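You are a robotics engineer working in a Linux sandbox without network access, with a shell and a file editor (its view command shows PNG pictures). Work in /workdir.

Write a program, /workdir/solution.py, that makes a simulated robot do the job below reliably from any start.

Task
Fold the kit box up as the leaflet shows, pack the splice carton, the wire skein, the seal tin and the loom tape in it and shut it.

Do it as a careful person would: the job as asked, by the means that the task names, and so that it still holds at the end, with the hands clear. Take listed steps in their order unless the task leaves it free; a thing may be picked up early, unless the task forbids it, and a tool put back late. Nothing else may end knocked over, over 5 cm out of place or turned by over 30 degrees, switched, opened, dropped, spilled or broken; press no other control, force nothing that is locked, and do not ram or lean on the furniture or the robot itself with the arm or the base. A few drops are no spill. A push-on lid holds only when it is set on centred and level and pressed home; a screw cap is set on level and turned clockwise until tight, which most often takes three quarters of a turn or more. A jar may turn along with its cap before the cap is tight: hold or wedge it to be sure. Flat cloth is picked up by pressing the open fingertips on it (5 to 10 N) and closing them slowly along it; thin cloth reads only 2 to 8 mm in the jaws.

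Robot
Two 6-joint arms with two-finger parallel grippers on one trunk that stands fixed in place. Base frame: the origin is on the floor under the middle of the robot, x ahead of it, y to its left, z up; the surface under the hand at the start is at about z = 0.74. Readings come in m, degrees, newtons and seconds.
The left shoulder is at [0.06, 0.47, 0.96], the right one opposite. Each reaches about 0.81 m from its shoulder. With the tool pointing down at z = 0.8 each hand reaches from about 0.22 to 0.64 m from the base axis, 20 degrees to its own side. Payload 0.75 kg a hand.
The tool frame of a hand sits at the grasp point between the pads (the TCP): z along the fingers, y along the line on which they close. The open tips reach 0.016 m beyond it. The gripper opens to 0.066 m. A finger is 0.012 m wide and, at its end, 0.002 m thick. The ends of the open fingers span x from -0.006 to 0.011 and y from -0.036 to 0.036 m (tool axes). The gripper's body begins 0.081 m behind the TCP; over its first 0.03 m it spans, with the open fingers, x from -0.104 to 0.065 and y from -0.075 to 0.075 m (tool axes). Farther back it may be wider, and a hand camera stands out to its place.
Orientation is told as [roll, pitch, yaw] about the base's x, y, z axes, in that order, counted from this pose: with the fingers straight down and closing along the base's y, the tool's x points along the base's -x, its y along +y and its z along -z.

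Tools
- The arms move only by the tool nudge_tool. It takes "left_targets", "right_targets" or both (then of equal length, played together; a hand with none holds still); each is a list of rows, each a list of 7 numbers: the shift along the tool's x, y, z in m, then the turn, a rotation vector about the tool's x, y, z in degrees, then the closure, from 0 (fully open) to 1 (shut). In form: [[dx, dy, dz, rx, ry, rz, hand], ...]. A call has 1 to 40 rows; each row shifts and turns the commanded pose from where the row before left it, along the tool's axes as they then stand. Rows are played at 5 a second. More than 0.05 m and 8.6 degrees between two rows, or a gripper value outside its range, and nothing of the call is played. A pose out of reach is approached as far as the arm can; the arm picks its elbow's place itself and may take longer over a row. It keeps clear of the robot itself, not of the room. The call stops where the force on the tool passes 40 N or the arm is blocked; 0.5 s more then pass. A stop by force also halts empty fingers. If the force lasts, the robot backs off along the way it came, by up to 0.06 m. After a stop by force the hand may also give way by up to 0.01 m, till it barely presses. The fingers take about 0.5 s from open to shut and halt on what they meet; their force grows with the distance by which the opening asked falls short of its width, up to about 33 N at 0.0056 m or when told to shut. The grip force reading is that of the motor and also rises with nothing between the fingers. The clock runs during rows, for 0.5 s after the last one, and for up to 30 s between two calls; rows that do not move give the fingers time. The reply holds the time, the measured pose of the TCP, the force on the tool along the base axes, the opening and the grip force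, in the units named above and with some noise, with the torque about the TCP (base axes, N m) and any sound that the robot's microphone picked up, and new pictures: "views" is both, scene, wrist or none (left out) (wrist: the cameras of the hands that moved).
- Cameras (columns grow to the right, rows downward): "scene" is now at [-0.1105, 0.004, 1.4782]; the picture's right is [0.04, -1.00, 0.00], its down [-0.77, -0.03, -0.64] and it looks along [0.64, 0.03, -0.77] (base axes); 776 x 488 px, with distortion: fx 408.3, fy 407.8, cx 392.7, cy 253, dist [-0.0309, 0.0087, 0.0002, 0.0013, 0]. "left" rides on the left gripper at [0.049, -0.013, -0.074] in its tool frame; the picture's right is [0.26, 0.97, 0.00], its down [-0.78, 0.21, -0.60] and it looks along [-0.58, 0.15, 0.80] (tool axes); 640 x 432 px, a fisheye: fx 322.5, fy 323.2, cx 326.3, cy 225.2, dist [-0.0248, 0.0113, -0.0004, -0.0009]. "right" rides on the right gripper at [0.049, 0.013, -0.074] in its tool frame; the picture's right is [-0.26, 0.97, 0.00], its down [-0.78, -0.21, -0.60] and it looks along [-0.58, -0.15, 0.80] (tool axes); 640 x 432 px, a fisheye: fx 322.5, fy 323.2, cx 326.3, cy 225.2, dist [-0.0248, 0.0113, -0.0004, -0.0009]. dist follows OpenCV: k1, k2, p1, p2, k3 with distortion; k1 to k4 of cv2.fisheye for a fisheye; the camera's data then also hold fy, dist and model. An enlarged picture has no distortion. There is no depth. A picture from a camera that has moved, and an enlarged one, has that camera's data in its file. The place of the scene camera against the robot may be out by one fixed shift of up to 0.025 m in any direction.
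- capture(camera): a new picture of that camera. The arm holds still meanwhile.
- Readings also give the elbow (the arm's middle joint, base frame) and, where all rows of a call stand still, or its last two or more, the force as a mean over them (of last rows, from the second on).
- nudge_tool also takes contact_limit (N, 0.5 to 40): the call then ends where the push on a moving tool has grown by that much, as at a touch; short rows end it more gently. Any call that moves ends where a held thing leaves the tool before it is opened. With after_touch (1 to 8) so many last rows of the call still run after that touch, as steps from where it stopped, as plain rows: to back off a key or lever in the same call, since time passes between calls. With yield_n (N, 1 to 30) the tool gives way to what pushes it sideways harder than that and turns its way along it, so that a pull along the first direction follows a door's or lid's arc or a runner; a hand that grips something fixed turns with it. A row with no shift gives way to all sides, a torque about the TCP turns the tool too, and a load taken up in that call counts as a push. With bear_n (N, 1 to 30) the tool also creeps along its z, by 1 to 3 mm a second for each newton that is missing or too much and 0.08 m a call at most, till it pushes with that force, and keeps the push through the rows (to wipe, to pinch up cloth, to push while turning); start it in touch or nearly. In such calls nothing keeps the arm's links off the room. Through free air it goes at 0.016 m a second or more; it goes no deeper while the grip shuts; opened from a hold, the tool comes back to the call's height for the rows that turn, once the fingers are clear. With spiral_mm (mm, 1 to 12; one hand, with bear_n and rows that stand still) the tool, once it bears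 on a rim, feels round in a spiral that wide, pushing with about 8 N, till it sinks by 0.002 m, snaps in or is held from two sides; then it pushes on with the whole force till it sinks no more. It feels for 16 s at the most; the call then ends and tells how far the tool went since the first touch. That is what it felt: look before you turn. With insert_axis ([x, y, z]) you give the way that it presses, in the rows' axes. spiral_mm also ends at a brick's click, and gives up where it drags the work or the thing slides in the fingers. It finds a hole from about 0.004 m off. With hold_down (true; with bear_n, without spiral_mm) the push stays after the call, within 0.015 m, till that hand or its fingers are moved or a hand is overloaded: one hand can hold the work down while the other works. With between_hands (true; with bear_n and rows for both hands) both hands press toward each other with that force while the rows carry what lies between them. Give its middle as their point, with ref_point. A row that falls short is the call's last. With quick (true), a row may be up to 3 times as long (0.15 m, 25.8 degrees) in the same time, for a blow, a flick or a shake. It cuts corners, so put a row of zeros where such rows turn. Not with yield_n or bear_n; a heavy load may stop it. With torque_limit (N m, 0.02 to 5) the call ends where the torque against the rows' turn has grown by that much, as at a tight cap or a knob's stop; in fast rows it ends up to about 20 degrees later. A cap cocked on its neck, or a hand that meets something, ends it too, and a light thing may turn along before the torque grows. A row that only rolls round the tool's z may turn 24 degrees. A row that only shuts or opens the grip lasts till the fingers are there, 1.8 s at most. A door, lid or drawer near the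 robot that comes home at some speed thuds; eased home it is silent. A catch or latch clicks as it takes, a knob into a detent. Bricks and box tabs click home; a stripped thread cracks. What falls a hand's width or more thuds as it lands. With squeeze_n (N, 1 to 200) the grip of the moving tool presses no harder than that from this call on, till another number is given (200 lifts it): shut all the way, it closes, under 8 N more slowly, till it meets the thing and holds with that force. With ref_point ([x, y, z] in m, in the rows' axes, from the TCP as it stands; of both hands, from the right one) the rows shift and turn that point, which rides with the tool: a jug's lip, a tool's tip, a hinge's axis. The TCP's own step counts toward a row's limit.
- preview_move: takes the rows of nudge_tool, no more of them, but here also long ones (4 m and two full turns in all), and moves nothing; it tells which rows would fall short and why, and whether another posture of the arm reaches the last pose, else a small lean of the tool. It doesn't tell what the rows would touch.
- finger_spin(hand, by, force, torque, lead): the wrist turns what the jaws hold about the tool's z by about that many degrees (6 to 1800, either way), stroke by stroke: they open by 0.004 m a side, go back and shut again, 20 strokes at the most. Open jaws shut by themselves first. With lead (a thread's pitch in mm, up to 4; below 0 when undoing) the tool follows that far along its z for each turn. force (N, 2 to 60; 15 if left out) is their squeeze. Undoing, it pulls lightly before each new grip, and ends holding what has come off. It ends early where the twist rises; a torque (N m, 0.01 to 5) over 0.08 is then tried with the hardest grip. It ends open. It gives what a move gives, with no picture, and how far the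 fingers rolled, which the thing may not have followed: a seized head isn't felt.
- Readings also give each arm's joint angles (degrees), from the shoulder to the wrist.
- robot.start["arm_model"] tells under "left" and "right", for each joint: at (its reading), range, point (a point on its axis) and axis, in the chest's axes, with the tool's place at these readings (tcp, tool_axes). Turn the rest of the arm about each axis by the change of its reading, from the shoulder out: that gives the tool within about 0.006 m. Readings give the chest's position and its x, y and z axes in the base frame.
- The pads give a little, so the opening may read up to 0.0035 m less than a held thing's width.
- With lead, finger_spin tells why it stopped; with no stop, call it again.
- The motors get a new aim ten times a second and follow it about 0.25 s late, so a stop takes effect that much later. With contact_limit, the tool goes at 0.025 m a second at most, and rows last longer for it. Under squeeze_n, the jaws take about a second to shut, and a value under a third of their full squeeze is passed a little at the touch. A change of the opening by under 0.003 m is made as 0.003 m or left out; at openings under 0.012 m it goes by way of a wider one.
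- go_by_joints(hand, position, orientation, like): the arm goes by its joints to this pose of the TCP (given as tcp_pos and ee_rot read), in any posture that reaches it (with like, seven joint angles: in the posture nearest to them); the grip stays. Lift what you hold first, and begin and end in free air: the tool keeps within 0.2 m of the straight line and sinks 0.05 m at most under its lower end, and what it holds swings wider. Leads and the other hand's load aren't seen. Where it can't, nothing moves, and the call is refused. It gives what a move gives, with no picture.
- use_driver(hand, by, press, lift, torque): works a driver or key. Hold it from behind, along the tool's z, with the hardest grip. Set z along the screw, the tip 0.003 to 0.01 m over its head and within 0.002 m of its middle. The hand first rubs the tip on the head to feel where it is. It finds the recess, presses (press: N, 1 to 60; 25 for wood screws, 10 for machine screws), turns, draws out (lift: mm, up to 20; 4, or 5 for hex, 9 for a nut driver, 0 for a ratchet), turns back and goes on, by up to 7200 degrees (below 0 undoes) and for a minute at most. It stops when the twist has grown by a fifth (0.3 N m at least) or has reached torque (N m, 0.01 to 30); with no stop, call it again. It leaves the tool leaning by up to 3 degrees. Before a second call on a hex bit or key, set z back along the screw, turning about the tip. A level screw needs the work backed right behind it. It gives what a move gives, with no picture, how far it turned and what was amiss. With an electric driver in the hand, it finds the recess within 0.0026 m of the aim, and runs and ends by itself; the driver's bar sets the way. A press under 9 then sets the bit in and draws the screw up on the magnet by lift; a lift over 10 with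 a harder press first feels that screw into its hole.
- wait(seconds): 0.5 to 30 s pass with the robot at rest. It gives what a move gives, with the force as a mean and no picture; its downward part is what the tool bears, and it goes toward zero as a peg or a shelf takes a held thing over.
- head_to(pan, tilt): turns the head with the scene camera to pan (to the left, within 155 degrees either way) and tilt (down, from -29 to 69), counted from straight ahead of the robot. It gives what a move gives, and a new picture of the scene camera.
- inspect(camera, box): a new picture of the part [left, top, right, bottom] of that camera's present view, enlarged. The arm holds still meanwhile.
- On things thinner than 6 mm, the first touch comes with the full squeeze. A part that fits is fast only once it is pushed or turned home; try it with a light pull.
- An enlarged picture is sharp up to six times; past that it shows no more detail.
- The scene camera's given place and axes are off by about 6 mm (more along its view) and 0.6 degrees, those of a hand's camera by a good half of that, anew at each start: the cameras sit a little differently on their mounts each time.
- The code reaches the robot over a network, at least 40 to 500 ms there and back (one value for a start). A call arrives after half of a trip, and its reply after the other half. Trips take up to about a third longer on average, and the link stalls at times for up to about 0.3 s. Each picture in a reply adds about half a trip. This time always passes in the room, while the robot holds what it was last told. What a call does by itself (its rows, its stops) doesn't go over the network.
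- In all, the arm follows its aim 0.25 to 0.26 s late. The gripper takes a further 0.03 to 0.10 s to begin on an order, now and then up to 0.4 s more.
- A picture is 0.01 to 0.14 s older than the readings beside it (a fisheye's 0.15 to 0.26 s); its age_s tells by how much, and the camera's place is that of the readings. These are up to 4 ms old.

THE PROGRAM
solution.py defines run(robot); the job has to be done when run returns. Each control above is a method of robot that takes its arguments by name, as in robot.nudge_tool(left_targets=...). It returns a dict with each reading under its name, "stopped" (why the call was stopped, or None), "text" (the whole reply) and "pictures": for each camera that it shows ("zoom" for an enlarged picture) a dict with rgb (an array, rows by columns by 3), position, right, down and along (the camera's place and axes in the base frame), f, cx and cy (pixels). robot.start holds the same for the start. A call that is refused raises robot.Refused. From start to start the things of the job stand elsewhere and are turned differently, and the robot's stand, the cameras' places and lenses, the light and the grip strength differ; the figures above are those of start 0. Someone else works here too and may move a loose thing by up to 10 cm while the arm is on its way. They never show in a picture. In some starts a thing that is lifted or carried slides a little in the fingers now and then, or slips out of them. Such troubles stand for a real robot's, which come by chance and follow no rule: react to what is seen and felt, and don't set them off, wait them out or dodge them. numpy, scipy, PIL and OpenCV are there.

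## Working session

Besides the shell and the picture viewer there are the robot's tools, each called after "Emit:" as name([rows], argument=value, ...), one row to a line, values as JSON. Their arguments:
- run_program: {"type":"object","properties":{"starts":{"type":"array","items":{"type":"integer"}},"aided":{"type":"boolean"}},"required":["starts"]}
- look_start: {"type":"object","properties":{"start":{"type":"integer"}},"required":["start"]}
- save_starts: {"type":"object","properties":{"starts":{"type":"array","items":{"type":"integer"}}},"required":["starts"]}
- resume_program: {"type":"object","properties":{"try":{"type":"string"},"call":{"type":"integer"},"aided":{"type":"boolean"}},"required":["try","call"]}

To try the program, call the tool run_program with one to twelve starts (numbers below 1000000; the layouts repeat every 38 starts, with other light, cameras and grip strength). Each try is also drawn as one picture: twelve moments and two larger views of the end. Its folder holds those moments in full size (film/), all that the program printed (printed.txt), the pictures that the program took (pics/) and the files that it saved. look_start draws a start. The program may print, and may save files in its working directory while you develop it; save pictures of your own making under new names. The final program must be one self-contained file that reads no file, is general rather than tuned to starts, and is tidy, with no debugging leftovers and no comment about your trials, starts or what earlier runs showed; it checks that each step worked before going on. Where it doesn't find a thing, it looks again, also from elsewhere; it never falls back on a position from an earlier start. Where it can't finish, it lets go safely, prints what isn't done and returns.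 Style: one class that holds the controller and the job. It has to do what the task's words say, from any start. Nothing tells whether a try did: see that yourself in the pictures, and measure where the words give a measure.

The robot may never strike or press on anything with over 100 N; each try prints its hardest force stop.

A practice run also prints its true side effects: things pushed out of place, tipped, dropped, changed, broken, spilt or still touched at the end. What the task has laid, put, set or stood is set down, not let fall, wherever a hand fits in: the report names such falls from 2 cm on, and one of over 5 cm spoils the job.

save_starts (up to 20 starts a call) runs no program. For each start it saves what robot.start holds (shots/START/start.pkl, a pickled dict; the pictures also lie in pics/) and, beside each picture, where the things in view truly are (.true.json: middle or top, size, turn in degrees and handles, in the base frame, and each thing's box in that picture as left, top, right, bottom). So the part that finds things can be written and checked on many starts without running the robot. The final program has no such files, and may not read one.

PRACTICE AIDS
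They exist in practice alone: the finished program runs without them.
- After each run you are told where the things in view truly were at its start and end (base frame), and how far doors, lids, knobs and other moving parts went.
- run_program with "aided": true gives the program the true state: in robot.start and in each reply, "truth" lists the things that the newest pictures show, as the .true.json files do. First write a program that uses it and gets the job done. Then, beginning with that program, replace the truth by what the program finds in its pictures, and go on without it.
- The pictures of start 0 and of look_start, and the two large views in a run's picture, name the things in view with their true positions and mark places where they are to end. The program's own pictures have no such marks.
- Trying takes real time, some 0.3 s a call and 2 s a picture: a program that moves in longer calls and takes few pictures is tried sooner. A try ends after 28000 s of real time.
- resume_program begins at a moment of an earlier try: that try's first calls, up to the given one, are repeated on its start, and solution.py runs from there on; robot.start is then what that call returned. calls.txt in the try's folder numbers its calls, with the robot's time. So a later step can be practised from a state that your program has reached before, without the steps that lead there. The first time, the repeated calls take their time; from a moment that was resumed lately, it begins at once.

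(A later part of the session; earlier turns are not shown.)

View /workdir/dev/m.png

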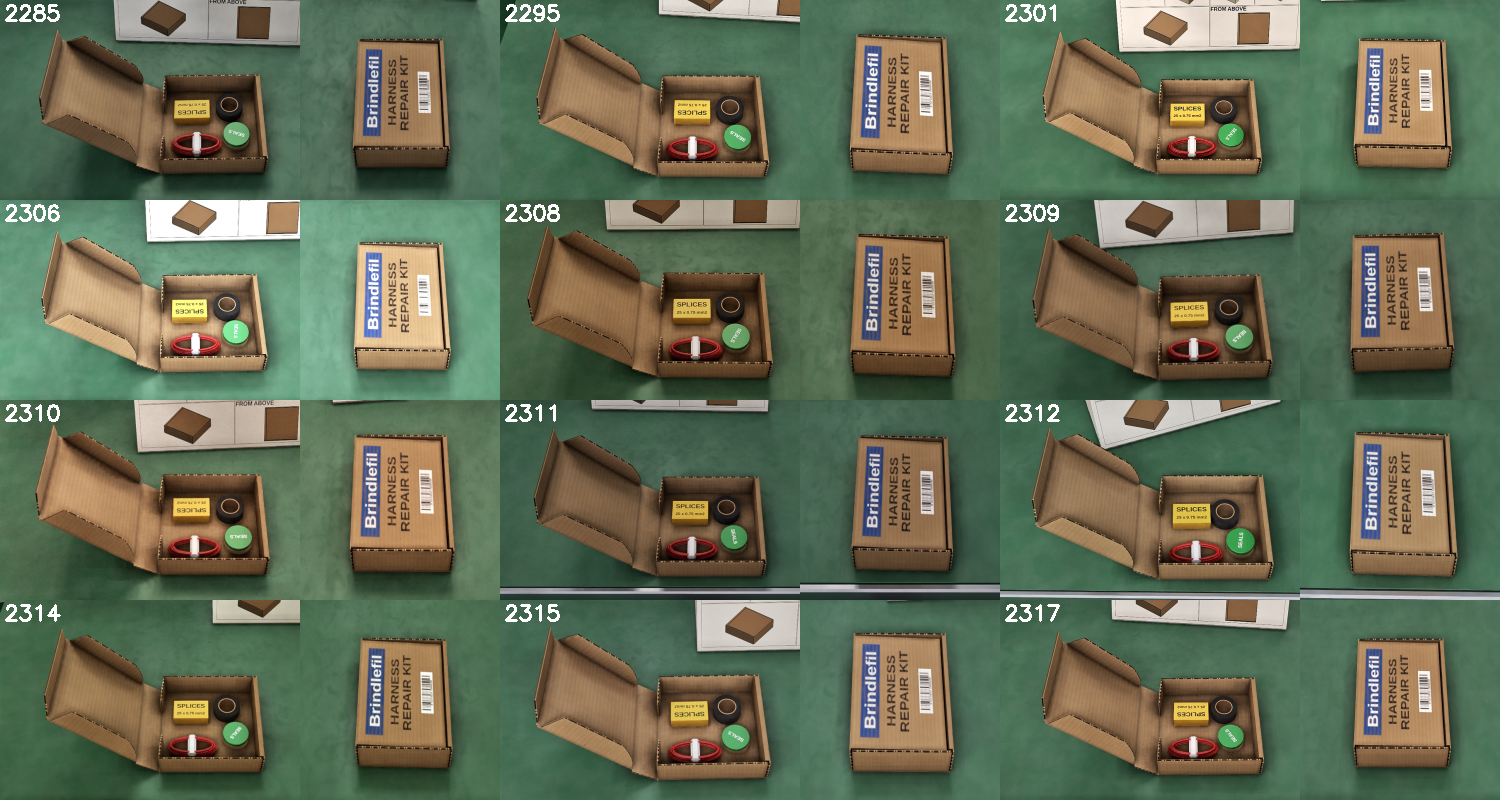

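View /workdir/runs/119_start2301/film.png

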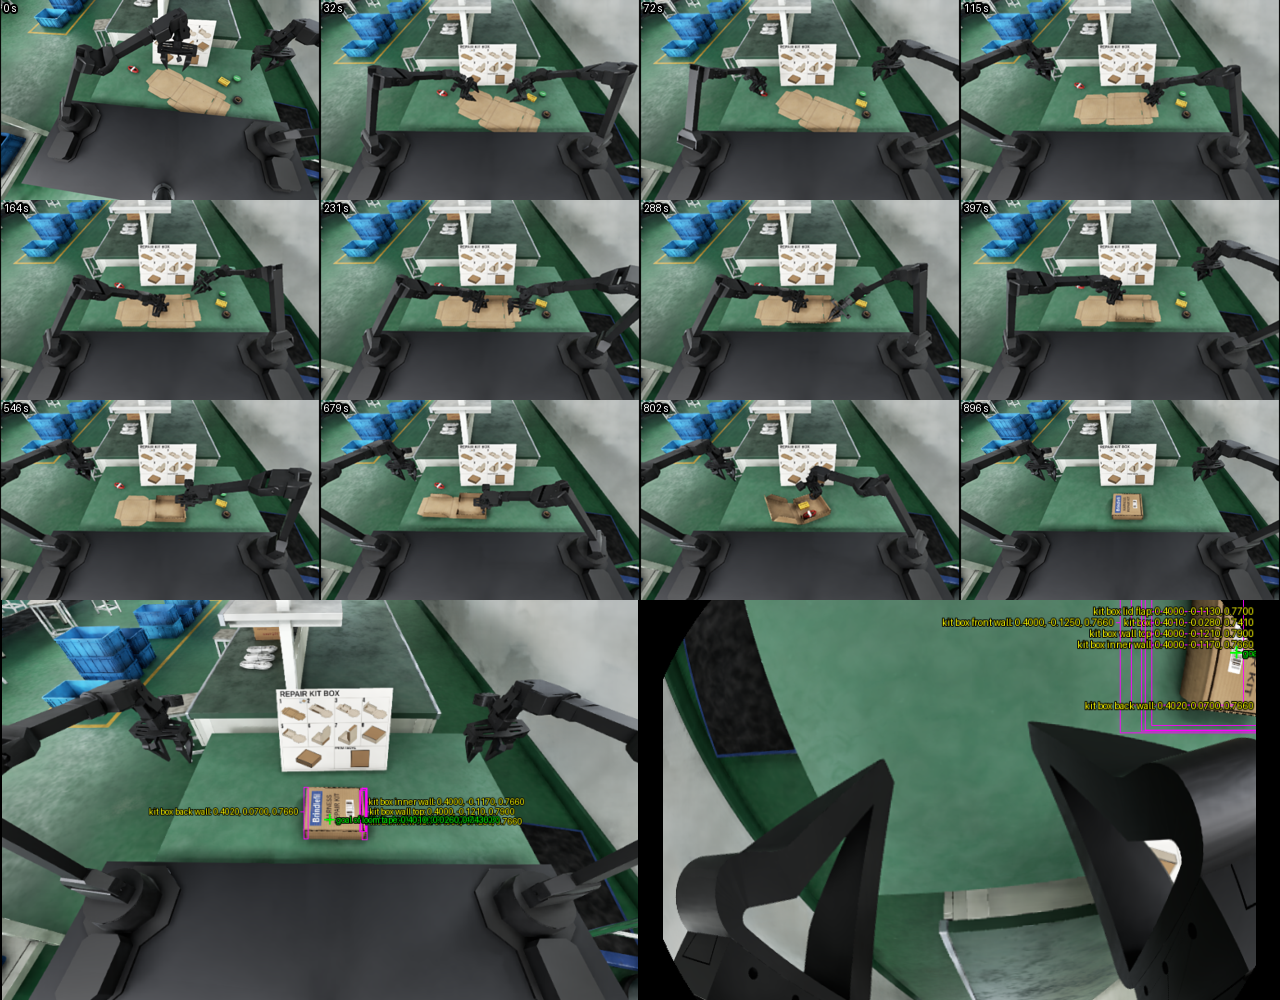

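```bash
cd /workdir && ls runs/119_start2310/pics | grep -v json | tr '\n' ' '; echo; echo; ls runs/119_start2295/pics | grep -v json | tr '\n' ' '; echo; echo; grep -v nudge runs/119_start2310/calls.txt | tr '\n' ';'; echo; ls runs/119_start2301/film; cmp solution.py runs/119_start2310/solution.py && echo same
```

```text
000_left.png 000_right.png 000_scene.png 002_scene.png 003_zoom.png 004_left.png 004_right.png 005_left.png 005_right.png 007_left.png 007_right.png 008_left.png 008_right.png 010_left.png 010_right.png 011_left.png 011_right.png 012_left.png 012_right.png 014_left.png 014_right.png 015_left.png 015_right.png 017_left.png 017_right.png 020_zoom.png 021_zoom.png 022_zoom.png 023_left.png 025_left.png 035_right.png 037_right.png 047_zoom.png 062_zoom.png 067_zoom.png 079_zoom.png 089_zoom.png 106_zoom.png 110_zoom.png 115_zoom.png 127_zoom.png 137_zoom.png 153_zoom.png 156_zoom.png 169_zoom.png 173_zoom.png 183_zoom.png 193_zoom.png 197_zoom.png 201_zoom.png 214_zoom.png 219_zoom.png 229_zoom.png 230_zoom.png 245_zoom.png 264_zoom.png 276_zoom.png 280_zoom.png 303_zoom.png 309_zoom.png 312_zoom.png 317_zoom.png 329_zoom.png 338_zoom.png 347_zoom.png 366_zoom.png 384_zoom.png 397_zoom.png 406_zoom.png 410_zoom.png 411_zoom.png 412_zoom.png 413_zoom.png 414_right.png 415_right.png 423_zoom.png 424_left.png 426_left.png 434_zoom.png 435_right.png 436_right.png 445_zoom.png 446_right.png 447_right.png 455_zoom.png 456_zoom.png 457_zoom.png 458_zoom.png 465_zoom.png 487_zoom.png 

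000_left.png 000_right.png 000_scene.png 002_scene.png 003_zoom.png 004_left.png 004_right.png 006_left.png 006_right.png 007_left.png 007_right.png 009_left.png 009_right.png 010_left.png 010_right.png 012_left.png 012_right.png 013_left.png 013_right.png 015_left.png 015_right.png 016_left.png 016_right.png 018_left.png 018_right.png 021_zoom.png 022_zoom.png 023_left.png 025_left.png 036_right.png 037_right.png 048_zoom.png 063_zoom.png 077_zoom.png 082_zoom.png 095_zoom.png 108_zoom.png 118_zoom.png 135_zoom.png 138_zoom.png 151_zoom.png 155_zoom.png 168_zoom.png 180_zoom.png 189_zoom.png 205_zoom.png 208_zoom.png 212_zoom.png 222_zoom.png 232_zoom.png 236_zoom.png 240_zoom.png 250_zoom.png 260_zoom.png 261_zoom.png 276_zoom.png 302_zoom.png 309_zoom.png 312_zoom.png 316_zoom.png 329_zoom.png 338_zoom.png 346_zoom.png 365_zoom.png 384_zoom.png 397_zoom.png 405_zoom.png 410_zoom.png 411_zoom.png 412_zoom.png 413_zoom.png 414_right.png 415_right.png 424_zoom.png 425_zoom.png 426_zoom.png 427_zoom.png 428_right.png 429_right.png 438_zoom.png 439_left.png 440_left.png 448_zoom.png 449_right.png 451_right.png 459_zoom.png 460_right.png 461_right.png 469_zoom.png 470_zoom.png 471_zoom.png 473_zoom.png 480_zoom.png 502_zoom.png 

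2 4.3 s head_to;3 6.1 s inspect;15 38.5 s inspect;16 38.9 s inspect;17 39.1 s inspect;36 74.4 s inspect;47 96.9 s inspect;51 104.5 s inspect;61 124.1 s inspect;69 143.7 s inspect;79 167.5 s wait;83 173.5 s inspect;86 180.7 s inspect;90 188.5 s inspect;101 208.8 s inspect;109 228.9 s inspect;119 251.8 s wait;123 258.0 s inspect;126 265.5 s inspect;137 286.6 s inspect;141 294.8 s inspect;146 308.2 s wait;150 314.7 s inspect;155 329.4 s wait;159 335.8 s inspect;162 343.0 s inspect;166 351.6 s inspect;171 362.2 s wait;174 367.5 s wait;178 374.1 s inspect;182 382.8 s inspect;187 395.4 s wait;191 401.1 s inspect;192 402.9 s inspect;206 428.5 s inspect;217 450.6 s wait;220 455.5 s wait;224 462.1 s inspect;235 484.6 s inspect;239 493.3 s inspect;260 530.0 s inspect;266 544.6 s inspect;269 551.8 s inspect;273 558.1 s inspect;285 581.2 s inspect;293 601.4 s inspect;301 622.8 s inspect;315 647.4 s wait;319 655.6 s inspect;333 676.7 s wait;337 684.2 s inspect;349 709.9 s inspect;357 728.2 s inspect;361 738.4 s inspect;362 738.8 s inspect;363 739.1 s inspect;364 740.4 s inspect;374 764.0 s inspect;384 787.0 s inspect;394 810.0 s inspect;404 832.6 s inspect;405 832.9 s inspect;406 833.4 s inspect;407 834.8 s inspect;414 848.5 s inspect;435 888.8 s inspect;
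00_0s.png
01_32s.png
02_72s.png
03_115s.png
04_164s.png
05_231s.png
06_288s.png
07_397s.png
08_546s.png
09_679s.png
10_802s.png
11_896s.png
same
```

```bash
cd /workdir && python3 - <<'E'
import cv2, numpy as np
def row(d,names):
    out=[]
    for n in names:
        im=cv2.imread(f'runs/119_start{d}/pics/{n}.png'); h,w=im.shape[:2]; s=min(400/w,280/h)
        im=cv2.resize(im,(int(w*s),int(h*s)),interpolation=cv2.INTER_AREA); t=np.zeros((280,400,3),'u1'); t[:im.shape[0],:im.shape[1]]=im
        cv2.putText(t,f'{d} {n}',(4,20),0,.6,(255,255,255),2); out.append(t)
    return np.hstack(out)
cv2.imwrite('dev/m2.png',np.vstack([row(2295,['410_zoom','415_right','424_zoom','429_right']),
  row(2310,['201_zoom','214_zoom','219_zoom','229_zoom']),row(2310,['245_zoom','264_zoom','280_zoom','309_zoom'])]))
E
sed -n '205,226p' runs/119_start2310/calls.txt | tr '\n' ';'; cat runs/119_start2295/printed.txt runs/119_start2310/printed.txt
```

```text
205 428.4 s nudge_tool;206 428.5 s inspect;207 433.0 s nudge_tool;208 434.0 s nudge_tool;209 439.6 s nudge_tool;210 441.0 s nudge_tool;211 442.0 s nudge_tool;212 443.1 s nudge_tool;213 444.1 s nudge_tool;214 445.3 s nudge_tool;215 447.2 s nudge_tool;216 449.0 s nudge_tool;217 450.6 s wait;218 452.1 s nudge_tool;219 453.9 s nudge_tool;220 455.5 s wait;221 456.9 s nudge_tool;222 458.7 s nudge_tool;223 462.0 s nudge_tool;224 462.1 s inspect;225 467.0 s nudge_tool;226 468.6 s nudge_tool;Trouble in packing the things: a move was cut short (stopped in row 6 (right hand): the held thing left the tool; the commanded pose is now the measured one).
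The box is folded, packed and shut.
Trouble in rolling the front wall over its ears: the far front ear is caught.
Trouble in rolling the front wall over its ears: a move was cut short (stopped in row 5 (right hand): the force on the tool passed its limit at 40 N (the readings are from after the stop); the commanded pose is now the measured one).
The box is folded, packed and shut.
```

View /workdir/dev/m2.png

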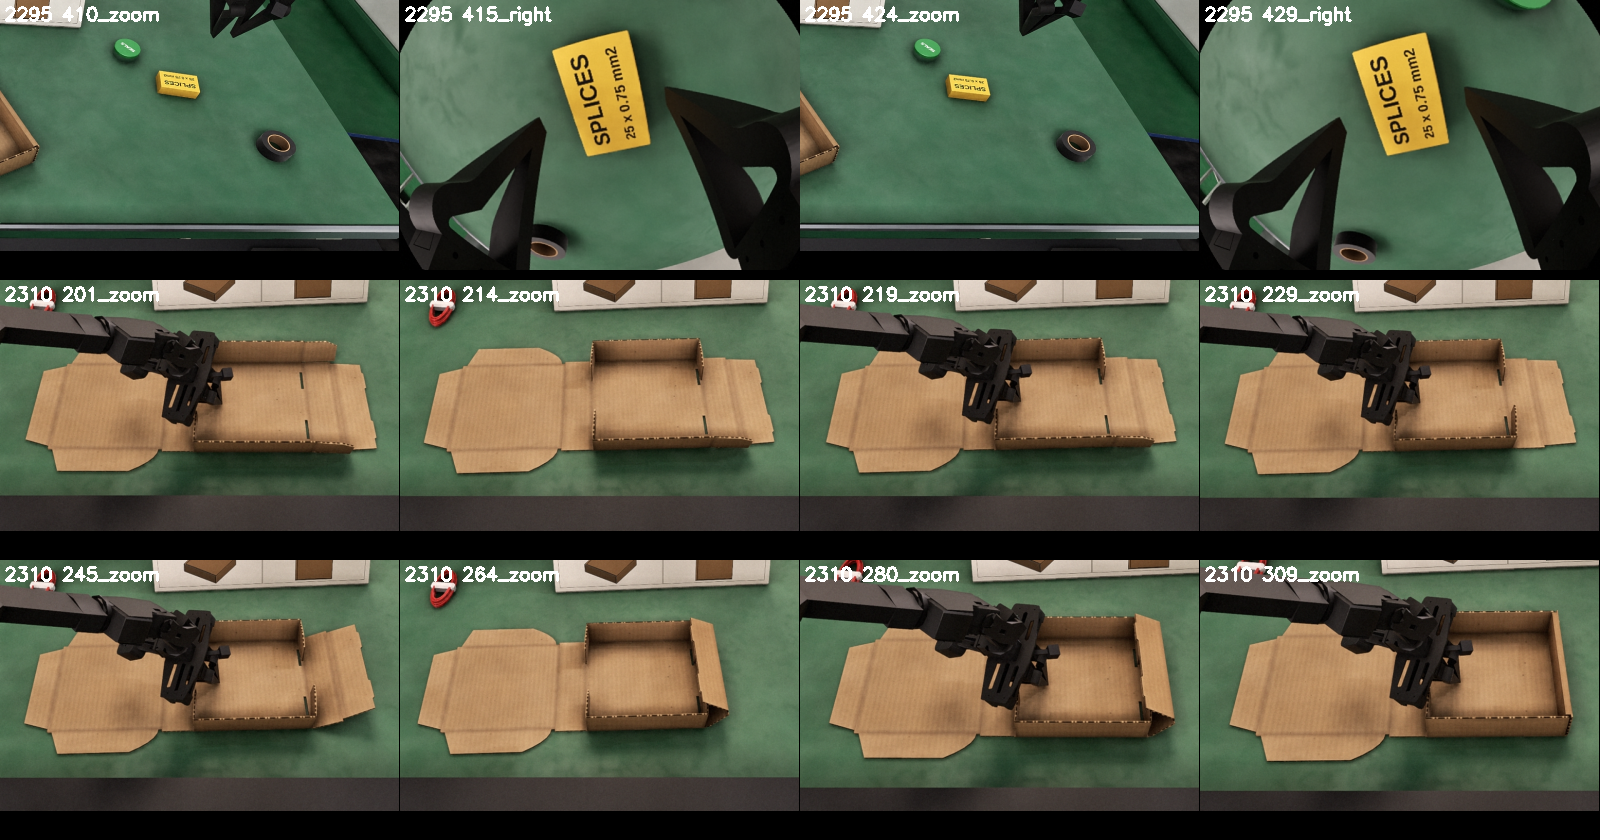

